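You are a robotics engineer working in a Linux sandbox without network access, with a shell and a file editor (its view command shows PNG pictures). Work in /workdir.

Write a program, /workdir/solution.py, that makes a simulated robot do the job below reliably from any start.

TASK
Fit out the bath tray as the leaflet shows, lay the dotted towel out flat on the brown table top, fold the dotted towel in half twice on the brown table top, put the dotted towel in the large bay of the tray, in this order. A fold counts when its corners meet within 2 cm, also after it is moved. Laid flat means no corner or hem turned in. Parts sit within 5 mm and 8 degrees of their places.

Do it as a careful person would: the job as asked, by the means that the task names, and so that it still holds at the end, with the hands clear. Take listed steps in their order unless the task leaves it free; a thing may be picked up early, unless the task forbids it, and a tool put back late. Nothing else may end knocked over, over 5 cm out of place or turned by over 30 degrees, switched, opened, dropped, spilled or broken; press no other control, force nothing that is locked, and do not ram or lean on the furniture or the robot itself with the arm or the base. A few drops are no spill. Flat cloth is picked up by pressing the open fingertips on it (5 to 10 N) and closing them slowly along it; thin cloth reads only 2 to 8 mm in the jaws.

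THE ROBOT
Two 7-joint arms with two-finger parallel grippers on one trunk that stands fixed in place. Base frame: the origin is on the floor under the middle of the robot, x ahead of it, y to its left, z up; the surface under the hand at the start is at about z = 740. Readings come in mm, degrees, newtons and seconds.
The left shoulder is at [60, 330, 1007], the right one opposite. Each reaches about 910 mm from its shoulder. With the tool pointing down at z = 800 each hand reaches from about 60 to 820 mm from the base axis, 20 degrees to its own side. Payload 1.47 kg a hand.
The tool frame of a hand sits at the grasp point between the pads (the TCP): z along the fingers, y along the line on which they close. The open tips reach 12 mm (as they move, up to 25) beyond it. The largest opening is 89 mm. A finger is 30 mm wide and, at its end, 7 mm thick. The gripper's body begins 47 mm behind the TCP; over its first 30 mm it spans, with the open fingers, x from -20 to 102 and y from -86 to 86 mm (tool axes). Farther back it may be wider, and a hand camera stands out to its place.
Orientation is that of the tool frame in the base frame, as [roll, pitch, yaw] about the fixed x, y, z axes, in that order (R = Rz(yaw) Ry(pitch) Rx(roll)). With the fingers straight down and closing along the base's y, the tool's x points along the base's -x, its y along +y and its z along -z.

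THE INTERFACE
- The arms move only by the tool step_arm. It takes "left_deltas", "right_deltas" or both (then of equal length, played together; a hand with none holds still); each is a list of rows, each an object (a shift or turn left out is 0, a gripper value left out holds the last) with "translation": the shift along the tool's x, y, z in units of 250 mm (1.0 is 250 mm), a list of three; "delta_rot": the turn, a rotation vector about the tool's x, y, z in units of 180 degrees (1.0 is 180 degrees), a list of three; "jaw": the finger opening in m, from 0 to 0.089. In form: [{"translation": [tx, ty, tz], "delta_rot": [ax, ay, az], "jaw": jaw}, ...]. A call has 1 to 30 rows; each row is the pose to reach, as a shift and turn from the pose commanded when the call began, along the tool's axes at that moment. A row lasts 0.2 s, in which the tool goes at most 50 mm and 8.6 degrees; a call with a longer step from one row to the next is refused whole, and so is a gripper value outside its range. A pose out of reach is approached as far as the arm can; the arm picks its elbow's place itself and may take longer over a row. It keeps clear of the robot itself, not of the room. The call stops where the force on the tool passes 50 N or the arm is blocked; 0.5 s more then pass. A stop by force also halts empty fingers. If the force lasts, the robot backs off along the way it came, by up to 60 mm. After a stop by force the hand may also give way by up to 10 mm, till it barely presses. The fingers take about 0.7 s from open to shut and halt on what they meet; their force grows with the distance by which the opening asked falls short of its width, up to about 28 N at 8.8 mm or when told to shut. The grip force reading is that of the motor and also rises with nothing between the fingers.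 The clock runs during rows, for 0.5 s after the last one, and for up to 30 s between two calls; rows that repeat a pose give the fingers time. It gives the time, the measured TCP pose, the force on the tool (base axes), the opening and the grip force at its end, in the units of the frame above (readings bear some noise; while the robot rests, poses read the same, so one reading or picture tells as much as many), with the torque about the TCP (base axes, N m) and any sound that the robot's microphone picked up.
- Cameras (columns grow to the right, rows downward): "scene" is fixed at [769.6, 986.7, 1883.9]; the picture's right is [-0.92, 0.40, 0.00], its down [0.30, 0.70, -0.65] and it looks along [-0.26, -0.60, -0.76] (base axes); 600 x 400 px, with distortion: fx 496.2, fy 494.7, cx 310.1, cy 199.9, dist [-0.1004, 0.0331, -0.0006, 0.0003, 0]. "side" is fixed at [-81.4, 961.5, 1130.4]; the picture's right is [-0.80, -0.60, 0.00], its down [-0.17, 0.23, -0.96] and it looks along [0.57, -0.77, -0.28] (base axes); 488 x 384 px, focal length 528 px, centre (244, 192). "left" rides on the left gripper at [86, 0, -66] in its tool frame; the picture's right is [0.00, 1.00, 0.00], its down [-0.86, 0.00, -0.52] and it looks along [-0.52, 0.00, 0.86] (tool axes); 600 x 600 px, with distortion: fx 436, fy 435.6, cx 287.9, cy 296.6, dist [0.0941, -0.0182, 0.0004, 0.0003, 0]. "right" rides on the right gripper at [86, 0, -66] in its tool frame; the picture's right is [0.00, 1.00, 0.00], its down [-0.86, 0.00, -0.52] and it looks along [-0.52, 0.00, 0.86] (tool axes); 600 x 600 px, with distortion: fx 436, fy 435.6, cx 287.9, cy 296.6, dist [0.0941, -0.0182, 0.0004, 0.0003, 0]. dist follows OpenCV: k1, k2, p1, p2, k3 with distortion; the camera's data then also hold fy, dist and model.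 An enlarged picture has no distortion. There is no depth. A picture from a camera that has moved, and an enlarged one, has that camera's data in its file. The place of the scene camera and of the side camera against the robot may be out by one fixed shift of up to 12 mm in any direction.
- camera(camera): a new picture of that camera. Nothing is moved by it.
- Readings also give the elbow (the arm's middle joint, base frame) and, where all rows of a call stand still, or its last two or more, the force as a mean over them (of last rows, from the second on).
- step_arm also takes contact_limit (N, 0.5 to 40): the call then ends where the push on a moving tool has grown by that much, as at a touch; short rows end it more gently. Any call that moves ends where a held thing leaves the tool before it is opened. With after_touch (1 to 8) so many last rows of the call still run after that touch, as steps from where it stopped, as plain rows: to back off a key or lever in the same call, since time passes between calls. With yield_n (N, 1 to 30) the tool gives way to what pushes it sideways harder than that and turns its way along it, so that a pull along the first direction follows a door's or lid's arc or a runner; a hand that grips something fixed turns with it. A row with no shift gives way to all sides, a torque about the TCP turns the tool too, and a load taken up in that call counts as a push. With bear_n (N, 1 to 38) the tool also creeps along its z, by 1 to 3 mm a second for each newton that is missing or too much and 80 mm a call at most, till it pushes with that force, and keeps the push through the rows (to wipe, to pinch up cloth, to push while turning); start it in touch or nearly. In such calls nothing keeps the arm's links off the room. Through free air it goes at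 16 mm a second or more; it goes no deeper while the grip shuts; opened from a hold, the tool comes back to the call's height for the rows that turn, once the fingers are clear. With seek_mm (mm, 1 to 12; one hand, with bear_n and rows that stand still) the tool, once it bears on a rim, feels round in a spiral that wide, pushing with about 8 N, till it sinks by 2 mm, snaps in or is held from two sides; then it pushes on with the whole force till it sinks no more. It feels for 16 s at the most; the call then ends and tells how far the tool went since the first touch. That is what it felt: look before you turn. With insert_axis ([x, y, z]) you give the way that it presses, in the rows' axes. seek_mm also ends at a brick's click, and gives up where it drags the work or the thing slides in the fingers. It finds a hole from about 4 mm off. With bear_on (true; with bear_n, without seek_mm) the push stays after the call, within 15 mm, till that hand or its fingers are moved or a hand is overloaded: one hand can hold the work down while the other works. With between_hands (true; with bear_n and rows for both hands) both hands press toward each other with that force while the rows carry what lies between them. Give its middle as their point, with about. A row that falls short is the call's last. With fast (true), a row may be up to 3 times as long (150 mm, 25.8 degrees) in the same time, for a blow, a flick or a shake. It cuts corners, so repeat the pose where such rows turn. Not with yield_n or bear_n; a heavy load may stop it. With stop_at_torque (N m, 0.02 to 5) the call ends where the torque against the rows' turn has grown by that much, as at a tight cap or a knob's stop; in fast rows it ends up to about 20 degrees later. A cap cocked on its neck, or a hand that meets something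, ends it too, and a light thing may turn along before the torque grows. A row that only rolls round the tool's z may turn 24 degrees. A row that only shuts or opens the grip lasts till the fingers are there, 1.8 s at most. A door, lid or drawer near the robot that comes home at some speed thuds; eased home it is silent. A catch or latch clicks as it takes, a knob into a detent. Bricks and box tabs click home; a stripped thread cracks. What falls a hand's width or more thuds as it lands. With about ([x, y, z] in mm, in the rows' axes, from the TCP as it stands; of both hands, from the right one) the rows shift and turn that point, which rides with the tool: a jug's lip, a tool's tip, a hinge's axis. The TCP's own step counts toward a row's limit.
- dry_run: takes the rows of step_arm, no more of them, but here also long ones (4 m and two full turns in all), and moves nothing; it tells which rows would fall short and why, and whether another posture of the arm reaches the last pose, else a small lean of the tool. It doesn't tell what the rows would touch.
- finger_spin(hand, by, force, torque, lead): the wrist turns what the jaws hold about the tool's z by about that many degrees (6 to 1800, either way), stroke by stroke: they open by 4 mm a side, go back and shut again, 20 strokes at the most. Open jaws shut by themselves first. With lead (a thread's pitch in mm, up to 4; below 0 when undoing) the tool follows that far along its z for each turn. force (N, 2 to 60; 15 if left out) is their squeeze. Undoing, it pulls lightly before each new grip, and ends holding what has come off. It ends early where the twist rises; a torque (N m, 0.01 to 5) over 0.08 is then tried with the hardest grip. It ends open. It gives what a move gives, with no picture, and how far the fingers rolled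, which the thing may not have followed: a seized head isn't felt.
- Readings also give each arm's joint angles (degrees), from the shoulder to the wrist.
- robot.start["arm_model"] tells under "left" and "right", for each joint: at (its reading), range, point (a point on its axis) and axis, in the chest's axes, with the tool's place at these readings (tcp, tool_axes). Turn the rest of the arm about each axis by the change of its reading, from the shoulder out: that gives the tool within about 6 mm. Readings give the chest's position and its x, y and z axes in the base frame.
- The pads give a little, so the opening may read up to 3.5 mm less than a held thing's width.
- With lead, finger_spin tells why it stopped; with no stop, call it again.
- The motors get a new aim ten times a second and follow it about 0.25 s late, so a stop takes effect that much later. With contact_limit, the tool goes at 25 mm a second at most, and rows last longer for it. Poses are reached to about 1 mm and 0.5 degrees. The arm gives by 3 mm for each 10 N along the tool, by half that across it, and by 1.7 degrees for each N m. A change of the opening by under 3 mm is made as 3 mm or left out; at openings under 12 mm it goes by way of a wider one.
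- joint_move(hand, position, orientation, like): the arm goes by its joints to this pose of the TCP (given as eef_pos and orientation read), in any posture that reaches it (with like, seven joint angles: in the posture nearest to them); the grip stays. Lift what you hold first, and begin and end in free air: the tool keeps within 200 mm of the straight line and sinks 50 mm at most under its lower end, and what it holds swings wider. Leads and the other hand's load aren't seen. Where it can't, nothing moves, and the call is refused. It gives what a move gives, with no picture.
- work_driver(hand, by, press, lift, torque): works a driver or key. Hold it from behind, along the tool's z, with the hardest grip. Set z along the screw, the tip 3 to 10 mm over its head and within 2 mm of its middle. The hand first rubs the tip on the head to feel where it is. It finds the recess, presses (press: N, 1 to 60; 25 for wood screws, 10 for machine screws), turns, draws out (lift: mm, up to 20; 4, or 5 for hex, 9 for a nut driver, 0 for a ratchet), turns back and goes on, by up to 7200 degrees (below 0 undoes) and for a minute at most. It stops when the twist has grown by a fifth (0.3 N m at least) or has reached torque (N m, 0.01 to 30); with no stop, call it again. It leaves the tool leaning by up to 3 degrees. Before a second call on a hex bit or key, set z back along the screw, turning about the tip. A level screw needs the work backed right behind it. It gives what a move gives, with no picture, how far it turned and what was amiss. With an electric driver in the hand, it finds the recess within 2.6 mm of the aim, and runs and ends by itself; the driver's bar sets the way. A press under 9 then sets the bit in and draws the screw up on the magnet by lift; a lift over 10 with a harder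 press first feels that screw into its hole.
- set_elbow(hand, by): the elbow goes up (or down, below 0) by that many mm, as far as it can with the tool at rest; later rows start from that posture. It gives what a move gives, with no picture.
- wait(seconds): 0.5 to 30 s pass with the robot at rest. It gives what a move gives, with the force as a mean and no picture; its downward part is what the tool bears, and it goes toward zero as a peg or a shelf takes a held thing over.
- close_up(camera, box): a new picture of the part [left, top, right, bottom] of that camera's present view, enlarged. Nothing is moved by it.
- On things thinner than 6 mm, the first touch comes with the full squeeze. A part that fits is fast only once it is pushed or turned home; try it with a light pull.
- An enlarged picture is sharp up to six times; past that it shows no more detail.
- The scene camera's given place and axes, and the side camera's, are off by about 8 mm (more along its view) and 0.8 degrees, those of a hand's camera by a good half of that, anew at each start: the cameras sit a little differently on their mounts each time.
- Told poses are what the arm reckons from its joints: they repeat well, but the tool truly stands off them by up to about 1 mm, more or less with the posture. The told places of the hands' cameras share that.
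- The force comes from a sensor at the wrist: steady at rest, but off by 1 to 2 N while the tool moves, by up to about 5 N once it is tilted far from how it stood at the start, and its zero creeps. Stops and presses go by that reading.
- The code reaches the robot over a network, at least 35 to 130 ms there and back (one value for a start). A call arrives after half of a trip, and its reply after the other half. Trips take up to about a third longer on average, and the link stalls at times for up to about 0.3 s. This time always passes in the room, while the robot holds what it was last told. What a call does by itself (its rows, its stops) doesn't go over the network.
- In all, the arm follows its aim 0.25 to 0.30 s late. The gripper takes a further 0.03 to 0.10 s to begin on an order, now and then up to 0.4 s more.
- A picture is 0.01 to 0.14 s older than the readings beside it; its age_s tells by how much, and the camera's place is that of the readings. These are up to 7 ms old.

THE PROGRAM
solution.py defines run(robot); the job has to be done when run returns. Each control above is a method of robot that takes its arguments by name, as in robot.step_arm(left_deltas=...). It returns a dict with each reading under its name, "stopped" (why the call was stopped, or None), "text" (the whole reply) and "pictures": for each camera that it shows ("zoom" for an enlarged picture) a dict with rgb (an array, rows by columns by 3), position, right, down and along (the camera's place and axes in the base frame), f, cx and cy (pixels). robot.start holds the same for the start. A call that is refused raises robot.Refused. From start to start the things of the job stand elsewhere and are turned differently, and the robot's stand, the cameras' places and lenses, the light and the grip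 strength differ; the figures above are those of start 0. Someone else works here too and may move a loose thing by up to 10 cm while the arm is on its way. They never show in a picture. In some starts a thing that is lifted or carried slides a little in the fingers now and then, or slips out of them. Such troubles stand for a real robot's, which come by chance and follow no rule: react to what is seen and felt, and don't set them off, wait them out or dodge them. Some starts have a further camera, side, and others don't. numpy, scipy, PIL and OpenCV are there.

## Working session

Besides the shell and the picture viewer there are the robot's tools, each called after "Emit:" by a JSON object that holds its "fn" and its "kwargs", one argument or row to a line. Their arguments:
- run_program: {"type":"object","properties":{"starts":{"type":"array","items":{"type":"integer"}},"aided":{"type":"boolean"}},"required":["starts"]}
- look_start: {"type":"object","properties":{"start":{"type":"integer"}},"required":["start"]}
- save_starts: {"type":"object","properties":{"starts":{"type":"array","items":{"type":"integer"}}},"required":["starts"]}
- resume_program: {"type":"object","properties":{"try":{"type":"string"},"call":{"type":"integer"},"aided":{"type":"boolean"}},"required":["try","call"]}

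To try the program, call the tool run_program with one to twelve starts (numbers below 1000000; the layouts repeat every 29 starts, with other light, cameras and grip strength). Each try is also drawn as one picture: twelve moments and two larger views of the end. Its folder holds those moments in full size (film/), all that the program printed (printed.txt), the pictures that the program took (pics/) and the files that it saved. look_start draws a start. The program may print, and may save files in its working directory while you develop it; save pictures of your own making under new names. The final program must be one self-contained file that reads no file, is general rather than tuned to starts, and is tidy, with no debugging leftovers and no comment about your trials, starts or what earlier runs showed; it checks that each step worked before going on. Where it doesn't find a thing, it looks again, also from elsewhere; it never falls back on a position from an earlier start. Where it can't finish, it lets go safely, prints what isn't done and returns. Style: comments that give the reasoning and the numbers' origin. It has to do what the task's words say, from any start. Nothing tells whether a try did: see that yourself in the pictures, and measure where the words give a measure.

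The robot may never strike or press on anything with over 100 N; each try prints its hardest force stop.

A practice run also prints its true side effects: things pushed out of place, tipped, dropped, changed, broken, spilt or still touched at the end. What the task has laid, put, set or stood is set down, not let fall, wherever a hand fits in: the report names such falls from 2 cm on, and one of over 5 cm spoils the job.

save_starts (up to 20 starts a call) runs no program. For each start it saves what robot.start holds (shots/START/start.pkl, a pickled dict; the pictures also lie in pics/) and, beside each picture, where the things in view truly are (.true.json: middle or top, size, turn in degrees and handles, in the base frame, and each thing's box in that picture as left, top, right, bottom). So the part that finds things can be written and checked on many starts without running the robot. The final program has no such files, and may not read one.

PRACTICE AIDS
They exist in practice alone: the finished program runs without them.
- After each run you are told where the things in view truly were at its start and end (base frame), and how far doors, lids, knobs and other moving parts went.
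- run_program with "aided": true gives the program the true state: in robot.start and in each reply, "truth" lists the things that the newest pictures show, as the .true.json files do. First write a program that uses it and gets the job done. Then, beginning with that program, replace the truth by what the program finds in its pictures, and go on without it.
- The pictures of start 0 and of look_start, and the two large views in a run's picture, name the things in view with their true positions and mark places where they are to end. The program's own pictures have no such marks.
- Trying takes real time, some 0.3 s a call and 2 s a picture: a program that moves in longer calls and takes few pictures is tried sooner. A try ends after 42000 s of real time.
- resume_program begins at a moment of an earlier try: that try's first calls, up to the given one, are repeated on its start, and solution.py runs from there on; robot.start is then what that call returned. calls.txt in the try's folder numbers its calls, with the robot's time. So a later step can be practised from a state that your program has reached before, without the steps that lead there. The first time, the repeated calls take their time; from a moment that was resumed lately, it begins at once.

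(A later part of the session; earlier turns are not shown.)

```bash
cd /workdir; wc -l src/*.py
```

```text
   232 src/a_rig.py
   165 src/b_models.py
   249 src/c_vision.py
   113 src/d_scene.py
   382 src/e_cell.py
   373 src/f_parts.py
   193 src/g_cloth.py
   350 src/h_towel.py
   503 src/i_fold.py
    17 src/z_run.py
  2577 total
```

```bash
cd /workdir; cat src/i_fold.py
```

```text
# ---------------------------------------------------------------------------------------------
# Spreading, folding and stowing the towel
# ---------------------------------------------------------------------------------------------

# A fold's arc: how far along and how high, as shares of the whole way, and the angle at which
# the side hem then leaves the jaws. It stays under the half circle, so that it pulls nothing,
# but ends close to it, so that the upper half is not drawn over the lower one.
ARC = np.array([(0.15, 0.19, 45), (0.32, 0.36, 75), (0.5, 0.45, 100), (0.72, 0.4, 130),
                (0.9, 0.25, 160), (0.98, 0.1, 175), (1, 0, 180)])

# Ways to get a finger under the folded towel: the hand's lean, by how much the towel overhangs
# the table, and how deep the finger goes. The lesser ones are for a table close to the robot.
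SCOOPS = ((45, 38, 38), (35, 30, 25), (24, 23, 17))
GRIP_PLACE = 75         # from the folded towel's corners, along its near hem
TRAIL_ANGLES = (90, 100, 130, 165, 180)
HANDS = ('right', 'left')       # in the order of a frame's corners


def trail(end, forward, drop, drag):
    """Points for the fingertips that lay down cloth which hangs `drop` below them.

    Its lower end lands while the hand is already moving on, so it trails and is not tucked under.
    """
    marks = ((drop + drag + 25, drop + 35), (0.8 * drop + 0.9 * drag, 0.8 * drop),
             (0.42 * drop + 0.6 * drag, 0.38 * drop), (30 + 0.2 * drag, 27), (0, 7))
    return [at_height(end - back * forward, TABLE + height) for back, height in marks]


def corner_way(hand, heading, points, edges):
    """Poses through these points, from this heading on, with the tool's x along the edges."""
    way = []
    for point, edge in zip(points, edges):
        down = unit(edge * edge[2] - UP)
        pose = pose_from(point, np.array([edge, np.cross(down, edge), down]).T, heading)
        heading = pose[3]
        way.append(tip_pose(hand, point, heading, pose[4:]))
    return way


def pad_edges(across, forward, angles, tilt=0.7):
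    """How the pads' lower edge has to run for a held corner to stay smooth: at 45 to both hems.

    One hem goes `across` to the other hand; the other leaves at these angles from `forward`,
    downward at 90 and backward at 180. A shorter `forward` or a lesser tilt spares the wrist.
    """
    return unit([[*across - cos * forward, tilt * sin] for cos, sin in toward(angles)])


def mirrored(tip, target):
    """A tip as it lies once it is folded over onto the target."""
    forward = unit(target - tip.place)
    return Tip(target, tip.inward - 2 * forward * (tip.inward @ forward))


def fold_way(pinch, other, target, floor, tilt):
    """Poses that take a pinch over the arc, with a hem spanned from it to the other pinch."""
    tip = pinch.tip
    start, end = tip.bite(pinch.bite), mirrored(tip, target).bite(pinch.bite)
    forward, across = unit(end - start), other.tip.place - tip.place
    across = unit(across - forward * (across @ forward))
    points = at_height(start + ARC[:, :1] * (end - start), floor + 7 + ARC[:, 1] * norm(end - start))
    slant = (tip.inward @ across) / (tip.inward @ forward)      # 1 at a corner, 0 square on a hem
    edges = pad_edges(across, slant * forward, ARC[:, 2], slant * tilt)
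    facing = np.sign(tool_axes(pinch.pose)[:2, 0] @ across)
    return corner_way(pinch.hand, pinch.pose[3], points, facing * edges)


def second_pinches(right, left):
    """Hand, tip and facing for the second fold: at the strip's left end, by its hems and its crease.

    The crease stands up as a loop and so seems displaced; the near corners tell where it is.
    """
    along, across = toward(angle_of(right - left) + np.array([0, 90]))
    return (('right', Tip(left + 20 * across, along) if SQUARE else Tip(left, along + across), 1),
            ('left', Tip(left + 140 * across - 6 * along, along), -1))


def scoop_way(edge, y, lean, overhang, depth):
    """Poses that take the lower, open finger round the overhanging hems and up under them."""
    outside, under = -overhang - 5, min(depth * np.tan(np.radians(lean)) - overhang - 3, -6)
    marks = ((outside, 70), (outside, -depth / 2), (under, -depth), (under, 0), (-2, 8))
    return [with_pad_at([edge + ahead, y, TABLE + height], [-90, lean, 0], OPEN, -AHEAD)
            for ahead, height in marks]


def by_hands(frame, wanted):
    """These corners of the frame, the near and then the far ones, each by the hand on its side."""
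    for pair in sorted({k // 2 for k in wanted}):
        yield {HANDS[k % 2]: frame[k] for k in wanted if k // 2 == pair}


class Folder(ClothHands):
    """Each step looks first, does one thing, and gives the step that is to follow.

    The towel is laid out beside the tray with its long hems across. Its far half is folded
    toward the robot and then its left half to the right, so that all corners end near right.
    """

    def __init__(self, cell):
        super().__init__(cell)
        self.shunned = []       # places where pinching has led nowhere
        self.kept = []          # pinches that were kept from one laying down to the next
        self.touch_ups = []     # what has been tried since the towel was last laid or folded
        self.retry = None       # the step to go on with after a trouble
        self.corner = self.find_room()

    def tray_side(self):
        return self.cell.things[TRAY].skin[:, 1].max()

    def find_room(self):
        """Where the flat towel's far right corner had best be, for the hands to do both folds."""
        nearest = np.array([self.cell.table_edge + SHORT, self.tray_side()])
        points = self.cell.obstacles()[::2]
        tree = cKDTree(points[points[:, 2] < TABLE + 30, :2])

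        def room(corner):
            near_right, near_left, far_right, far_left = map(
                Tip, corner + grid((-SHORT, 0), (0, LONG)), toward([45, -45, 135, 225]))
            pinches = [Pinch('right', near_right, -1), Pinch('left', near_left, 1),
                       Pinch('left', far_left, -1),
                       Pinch('left', Tip(corner - (SHORT / 2 + 22) * AHEAD, LEFTWARD), 1)]
            # The far right corner can be slid away from the leaflet, but the less the better.
            pinches += [Pinch('right', far_right.moved(-back * AHEAD), 1) for back in (15, 35)]
            pinches += [Pinch(*each, 2) for each in second_pinches(near_right.place, near_left.place)]
            towel = corner + grid(np.linspace(-SHORT, 0, 30), np.linspace(0, LONG, 30))
            gaps = [clearance(pinch.pose, pinch.opening, points) for pinch in pinches]
            gaps += [clearance(pinches[-2].hover, 0, SHOULDERS)]
            gaps += [505 - spare_reach(pinch.hand, pinch.pose) for pinch in pinches]
            gaps += [2 * (corner[0] - nearest[0]), 2 * tree.query(towel)[0].min()]
            strain = sum(pinch.strain for pinch in pinches)
            return -np.exp(-np.array(gaps) / 10).sum() - strain / 15 - corner[0] / 80

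        return max(nearest + grid(range(5, 110, 6), range(45, 200, 10)), key=room)

    # Spreading ---------------------------------------------------------------------------------

    def promise(self, pinch):
        tried = sum(norm(place - pinch.tip.place) < 55 for place in self.shunned)
        return pinch.tip.score - 0.4 * tried

    def merit(self, pair):
        """How much two pinches promise: most do two true corners with a long hem between them."""
        left, right = (self.cell.pose(pinch.hand) if pinch.hand in self.holds else pinch.pose
                       for pinch in pair)
        line = (left - right)[:2]
        swing = wrap(angle_of(line) - 90)
        if norm(line) < 170 or abs(swing) > 120:
            return -np.inf
        merit = min(norm(line), 300) / 600 - abs(swing) / 900 - 0.8 * (norm(line) > LONG + 10)
        for pinch in pair:
            if pinch.hand not in self.holds:
                tip, to_other = pinch.tip, -SIDE[pinch.hand] * unit(line)
                merit += self.promise(pinch)
                if tip.hems is not None:
                    merit += (tip.hems @ to_other > 0.85) @ [0.5, -0.3]
                # Turning to the hang should not wind the cloth round.
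                twist = wrap(angle_of(tip.inward) - angle_of(to_other))
                merit -= abs(pinch.pose[3] - 180 * SIDE[pinch.hand] - swing - twist) / 600
        return merit

    def choose(self, tips):
        """Pinches for the empty hands; a single one if no two hands can take it at once."""
        options = {}
        for hand in SIDE:
            pinches = (Pinch(hand, tip, facing) for tip in tips for facing in (1, -1))
            options[hand] = ([self.holds[hand]] if hand in self.holds
                             else list(filter(self.can_pinch, pinches)))
        best = max(itertools.product(*options.values()), key=self.merit, default=None)
        if best and self.merit(best) > -1:
            # The near one first: it can then lean out from under the other's forearm.
            return sorted((pinch for pinch in best if pinch.hand not in self.holds),
                          key=lambda pinch: pinch.pose[0])
        singles = options['left'] + options['right']
        if self.holds or not singles:
            raise Trouble('the towel offers no place to take it by')
        return [max(singles, key=self.promise)]

    def stretch(self):
        """Hang the towel between the hands and part them till it is taut; gives the span."""
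        cell = self.cell
        poses = {hand: cell.pose(hand) for hand in SIDE}
        left, right = (fingertips(pose) for pose in poses.values())
        apart, swing = norm((left - right)[:2]), wrap(angle_of(left - right) - 90)
        span = min(apart - 10, 330)
        start, top = (left + right) / 2, at_height(self.corner + [-260, LONG / 2], TABLE + 330)
        ways = {hand: [] for hand in SIDE}
        for share, rise in ((0, 0.25), (0.25, 0.65), (0.5, 0.9), (0.75, 1), (1, 1)):
            middle = start + (top - start) * [share, share, rise]
            half = toward(90 + (1 - share) * swing) * (apart + rise * (span - apart)) / 2
            for hand, pose in poses.items():
                heading = pose[3] + share * (180 * SIDE[hand] - pose[3])
                ways[hand].append(tip_pose(hand, middle + [*SIDE[hand] * half, 0], heading))
        self.carry(kept_apart(ways), 45)
        cell.glide({hand: shifted(way[-1], [0, SIDE[hand] * (440 - span) / 2, 0])
                    for hand, way in ways.items()}, step=5, contact_limit=2.5)
        return norm(fingertips(cell.pose('left')) - fingertips(cell.pose('right')))

    def lay(self, span, drop, drag, facings=None):
        """Go from the hang down and ahead to where the far hem is to lie."""
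        def ways(hand, shift):
            side = SIDE[hand]
            end = self.corner + shift + [-0.7 * BITE, 0.7 * BITE + span * (side > 0)]
            # Dragging draws the near hem out; the hands keep 180 from the robot's middle.
            points = trail(end, AHEAD, drop, min(drag, end[0] - drop - 205))
            for swing, lean in itertools.product((1, 0.6), (0, 12, 24)):    # away from the leaflet
                edges = np.eye(3)[[0] * len(points)]
                if facings:
                    edges = facings[hand] * pad_edges(-side * LEFTWARD, swing * AHEAD, TRAIL_ANGLES)
                way = corner_way(hand, 180 * side, points, edges)
                way[2:] = [tip_pose(hand, point, pose[3], pose[4:] + lean * AHEAD)
                           for point, pose in zip(points[2:], way[2:])]
                if self.is_clear(hand, way, 14):
                    yield way

        shifts = ([0, 0], [-8, 10], [10, -10], [-16, 25], [30, 0], [-30, 45], [-45, 70])
        plans = ({hand: next(ways(hand, shift), None) for hand in SIDE} for shift in shifts)
        self.carry(self.first_clear(plan for plan in plans if all(plan.values())), 35)

    def lay_open(self, span):
        """Lay it by a diagonal or a short hem, so that its other two corners lie open.

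        By a diagonal, the half that hung toward the robot ends on top. The hand whose long hem
        runs along that half keeps its hold, and the other is to take that hem's far end.
        """
        keeper, drop = 'right', LONG - 25
        if span > LONG - 50:
            keeper, drop = min(HANDS, key=lambda hand: self.holds[hand].long_side), 245
        self.lay(span - 10, drop, min(self.corner[0] - self.cell.table_edge - drop - 50, 30))
        pinch, freed = self.holds[keeper], [OTHER[keeper]]
        if pinch.tip.hems is None and span < 430 or self.kept.count(pinch) == 2:
            freed.append(keeper)
        self.kept.append(pinch)
        self.shunned = [self.cell.place(freed[0])[:2]]
        for hand in freed:
            self.let_go(hand, SIDE[hand] * LEFTWARD)

    def draw_out(self, hand):
        """Lift the towel with one hand, and lay it down at its full length along the table."""
        cell = self.cell
        if self.holds.pop(OTHER[hand], None):
            cell.grip(OPEN, OTHER[hand])
        cell.park(OTHER[hand])
        pose, outward = cell.pose(hand), SIDE[hand] * LEFTWARD
        roll = np.clip(wrist_roll(hand, pose), -150, 150)

        def with_roll(point):
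            heading = angle_of(point - shoulder(hand)) + SIDE[hand] * (180 + roll)
            return tip_pose(hand, point, heading)

        end = np.array([self.corner[0] - 190, self.tray_side() + 330]) + 235 * outward
        ways = self.first_clear({hand: list(map(with_roll, trail(end, outward, 390, drag)))}
                                for drag in (20, -50, -110))
        cell.travel(hand, with_roll(at_height(fingertips(pose), TABLE + 430)))
        self.carry(ways, 45)
        self.centre = end - 210 * outward
        self.let_go(hand, outward)

    def put_down(self):
        """Leave the towel to the hand that more surely has a corner."""
        self.draw_out(max(self.holds, key=lambda hand: self.holds[hand].tip.score))

    def spread(self, corners=()):
        """Take the towel by two points and lay it down anew; the span tells which they were."""
        cell = self.cell
        tips = [Tip(corner.bite(max(corner.missing - 3, 0)), corner.inward) for corner in corners]
        pinches = self.choose(tips or self.overview().tips())
        self.shunned += [pinch.tip.place for pinch in pinches]
        self.take(*pinches)
        self.shunned, self.touch_ups = [], []
        self.centre = self.corner + [-SHORT / 2, LONG / 2]
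        facings = {hand: pinch.long_side or np.sign(
            cell.axes(hand)[:, 0] @ (cell.place(OTHER[hand]) - cell.place(hand)))
            for hand, pinch in self.holds.items()}
        span = self.stretch() if len(self.holds) == 2 else 0
        # Between the jaws a short hem spans about 270, a long one 360 and a diagonal 440.
        if 320 < span < 400:
            self.lay(span - 1, SHORT - 0.7 * BITE, 100, facings)
            # If it does not lie flat now, one of these two was no true corner.
            self.shunned = [cell.place(hand)[:2] for hand in SIDE] * 3
            for hand, side in SIDE.items():
                self.let_go(hand, unit(AHEAD + side * LEFTWARD))
            return self.smooth
        if span > 235:
            self.lay_open(span)
        else:
            self.put_down()
        return self.spread

    def smooth(self):
        """See to the corners and pull out wrinkles; fold the towel once it lies flat."""
        cloth, done = self.overview(), self.touch_ups
        frame = cloth.frame()
        near = np.array([corner.place for corner in frame[:2]])
        turned_in = [k for k in range(4) if frame[k].missing > 7.5]
        slacks = [SHORT, SHORT, LONG, LONG] - cloth.sides()
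        if slacks.max() > 50 or cloth.area < 0.88 * LONG * SHORT:
            return self.unfold if cloth.measures(SHORT / 2, LONG) else self.spread
        if turned_in and all(done.count(k) < 2 for k in turned_in):
            done += turned_in
            for corners in by_hands(frame, turned_in):
                self.iron(corners, depth=np.clip(40 + 2 * max(
                    corner.missing for corner in corners.values()), 55, 95))
        elif turned_in or slacks[:2].max() > 18 or cloth.area < 0.95 * LONG * SHORT:
            # What strokes don't bring out is tucked under; taken by its near hem, it turns over.
            return self.spread(frame[:2])
        elif slacks[2:].max() > 10 and done.count('tug') < 3:
            done.append('tug')
            right, left = frame[:2] if slacks[2] > slacks[3] else frame[2:]
            # 10 mm past taut and back, so that the cloth does not snap back.
            pulls = np.outer(slacks[2:].max() + [10, 3], unit(left.place - right.place)) / 2
            self.slide({'right': right, 'left': left}, {'right': -pulls, 'left': pulls})
        elif not all(self.can_pinch(self.fitting(*each, 2, 2), 2) for each in second_pinches(*near)):
            strays = self.corner + grid([-SHORT], (0, LONG)) - near
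            if 'shift' in done or norm(strays).max() > 35:
                return self.spread(frame[:2])
            done.append('shift')
            self.slide(dict(zip(HANDS, frame)), dict(zip(HANDS, strays[:, None])))
        else:
            # A corner that falls a little short leaves its mate in sight. The upper half ends
            # farther right, as it is to be the inner one at the next fold's moving end.
            pinches = [Pinch('right', frame[2], 1), Pinch('left', frame[3], -1)]
            return self.fold(pinches, near + [5, -3], frame[:2], self.fold_again)
        return self.smooth

    # Folding -----------------------------------------------------------------------------------

    def made_room_for(self, pinch):
        """A single corner that lies too close to the leaflet is first slid toward the robot."""
        hand, tip = pinch.hand, pinch.tip
        if pinch.layers == 1 and not self.can_pinch(pinch):
            for back in np.outer(range(10, 61, 5), AHEAD):
                moved = Pinch(hand, Tip(tip.place - back, tip.inward), pinch.facing)
                if self.can_pinch(moved, 4):
                    self.slide({hand: tip}, {hand: [-back - 6 * AHEAD, -back - 3 * AHEAD]})
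                    return moved
        return pinch

    def fold(self, pinches, targets, mates, following):
        """Take an end by two places and lay them over onto the same two of the other end.

        The half that stays is dragged along by up to 20 mm, so the hands look where its corners,
        the mates, have got to: on their way down, and once more from there.
        """
        cell, layers = self.cell, pinches[0].layers
        floor = TABLE + layers * LAYER
        ways = self.first_clear({pinch.hand: fold_way(pinch, other, target, floor, tilt)
                                 for pinch, other, target in zip(pinches, pinches[::-1], targets)}
                                for tilt in (0.7 / layers, 0.3 / layers, 0))
        self.take(*map(self.made_room_for, pinches))
        self.carry({hand: way[:-2] for hand, way in ways.items()})
        shifts = np.zeros((2, 2))
        for again in range(3):
            strays = [Cloth(cell.look(hand), mate.place, 110).stray(mate.moved(shift))
                      for hand, mate, shift in zip(HANDS, mates, shifts)]
            if again and norm(strays).max() < 4:
                break
            shifts += strays
            self.carry({hand: [shifted(pose, [*shift, 0]) for pose in ways[hand][-2:]]
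                        for hand, shift in zip(HANDS, shifts)})
        self.centre = self.centre + (targets[0] - pinches[0].tip.place) / 4
        self.retry, self.touch_ups = following, []
        ends = {pinch.hand: mirrored(pinch.tip, target).moved(shift)
                for pinch, target, shift in zip(pinches, targets, shifts)}
        for pinch in pinches[::-1]:
            self.let_go(pinch.hand, -ends[pinch.hand].inward, floor, SWING * (pinch.bite - 12) * (pinch.hand == 'right'))
        self.iron(ends, floor + layers * LAYER, pinches[0].bite + 28)
        return following

    def fold_again(self):
        """Fold the strip's left end over: its two corners in one hand, its crease in the other."""
        cloth = self.overview(440, TABLE + 2 * LAYER)
        if not cloth.measures(SHORT / 2, LONG):
            return self.unfold
        frame = cloth.frame()
        right, left = frame[0].place, frame[1].place
        along, across = toward(angle_of(right - left) + np.array([0, 90]))
        pinches = [self.fitting(*each, 2) for each in second_pinches(right, left)]
        targets = [right + 20 * SQUARE * across, right + 145 * across + 3 * along]
        return self.fold(pinches, targets, frame[:1], self.stow)

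    def unfold(self):
        """A pinch with both fingers on the cloth takes the top layer alone; the rest falls open."""
        frame = self.overview(440).frame()
        pinches = [Pinch('right', Tip(corner.bite(depth), corner.inward, free=0), facing, 2)
                   for depth in (30, 60) for corner in frame for facing in (-1, 1)]
        self.take(next(filter(self.can_pinch, pinches), pinches[0]))
        self.put_down()
        return self.spread

    # Stowing -----------------------------------------------------------------------------------

    def scoop(self, way):
        """Go this way with open jaws, then shut them with the lower finger staying where it is."""
        cell, pose = self.cell, way[-1]
        cell.park('left')
        cell.travel('right', way[0], OPEN)
        cell.move({'right': way[1:]}, step=12)
        anchor, openings = pad_end(pose, OPEN, -AHEAD), np.r_[np.linspace(OPEN, 0, 14), 0, 0]
        cell.play({'right': [with_pad_at(anchor, pose[3:], opening, -AHEAD)
                             for opening in (OPEN, *openings[:-1])]}, openings)
        if not self.has_cloth('right'):
            raise Trouble('the right hand does not get hold of the folded towel')
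        self.holds['right'] = Pinch('right', Tip(anchor[:2], AHEAD), -1, 4)

    def stow(self):
        """Slide the hems out over the table's edge, take them by their faces, and lay it in the bay.

        A pinch from above would shift the four layers against each other, or miss the lowest.
        The towel is trailed in over the tray's right wall, so that its end is not tucked under.
        """
        cell, top = self.cell, TABLE + 4 * LAYER
        cloth = self.overview(340, top)
        if not cloth.measures(SHORT / 2, LONG / 2):
            return self.unfold
        hem, edge, tray = cloth.middle(0, 1), cell.table_edge, cell.things[TRAY]
        y = cloth.frame()[0].place[1] + GRIP_PLACE
        lean, wanted, depth = next((scoop for scoop in SCOOPS if min(
            clearance(pose, OPEN, PLATE, floor=False) for pose in scoop_way(edge, y, *scoop)) > 0),
            SCOOPS[-1])
        overhang = edge - cloth.outline[abs(cloth.outline[:, 1] - y) < 20, 0].min()
        if abs(overhang - wanted) > 5:
            shift = (overhang - wanted) * AHEAD
            self.slide({'right': hem.moved(45 * hem.inward)}, {'right': [shift]}, top)
            self.centre = self.centre + shift
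            return self.stow
        cell.view_tray()
        tray = cell.things[TRAY]
        floor = tray.world(BAY_FLOOR)
        way = [tip_pose('right', np.array([edge + ahead, y, TABLE + height]), -90, (share * lean, 0))
               for ahead, height, share in ((30, 60, 0.5), (60, 140, 0), (80, 290, 0))]
        marks = ((-135, 285), (-135, 153), (-75, 125), (-10, 75), (25, 38), (40, 22))
        heading = wrap(tray.yaw) - 180 - angle_of(hem.inward)
        way += [tip_pose('right', floor + tray.axes @ [GRIP_PLACE - LONG / 4, aside, height], heading)
                for aside, height in marks]
        self.first_clear([{'right': way[1:]}])
        self.scoop(scoop_way(edge, y, lean, overhang, depth))
        self.carry({'right': way})
        self.centre, self.retry, self.touch_ups = floor[:2], self.inspect, []
        self.let_go('right', tray.axes[:2, 1], floor[2] + 15, 0)
        return self.inspect

    def inspect(self):
        """The folded towel has to lie whole within the bay."""
        tray = self.cell.things[TRAY]
        floor = tray.world(BAY_FLOOR)
        top = floor[2] + 4 * LAYER
        cloth = self.overview(400, top)
        if not cloth.measures(LONG / 2, SHORT / 2):
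            return self.unfold
        beyond = abs(tray.local(at_height(cloth.outline, top)) - BAY_FLOOR)[:, :2] - BAY_SIZE / 2
        if beyond.max() < 4:
            return None
        self.slide({'right': Tip(self.centre - 34 * AHEAD, AHEAD)},
                   {'right': [floor[:2] - self.centre]}, top)
        return self.inspect

    def recover(self):
        """Let go of what lies on the table, lay down what still hangs, and draw back."""
        cell = self.cell
        self.holds = {hand: pinch for hand, pinch in self.holds.items() if self.has_cloth(hand)}
        with contextlib.suppress(*TROUBLES):
            for hand in SIDE:
                if cell.place(hand)[2] < TABLE + 80:
                    self.holds.pop(hand, None)
                    cell.grip(30, hand)
                    cell.glide({hand: lifted_to(cell.pose(hand), TABLE + 150)})
            if self.holds:
                self.put_down()
            for hand in SIDE:
                cell.park(hand)
        if not self.holds:
            with contextlib.suppress(Trouble):
                cell.straighten()

    def run(self):
        """Go from step to step; if one keeps leading nowhere, shake the towel out and begin anew.

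        Tells if the towel is stowed. One pass takes some 15 steps, so there is room for three.
        """
        step, repeats = self.spread, 0
        self.recover()
        for _ in range(45):
            self.retry = step
            try:
                following = step()
            except TROUBLES as trouble:
                print(f'Trying again: {trouble}.')
                following, repeats = self.retry, repeats + 3
                self.recover()
            if following is None:
                return True
            repeats = repeats + 1 if following == step else 0
            if repeats >= 10:
                following, repeats = self.spread if step == self.unfold else self.unfold, 0
            step = following
        self.recover()
        return False


SWING = 1
SQUARE = 1
```

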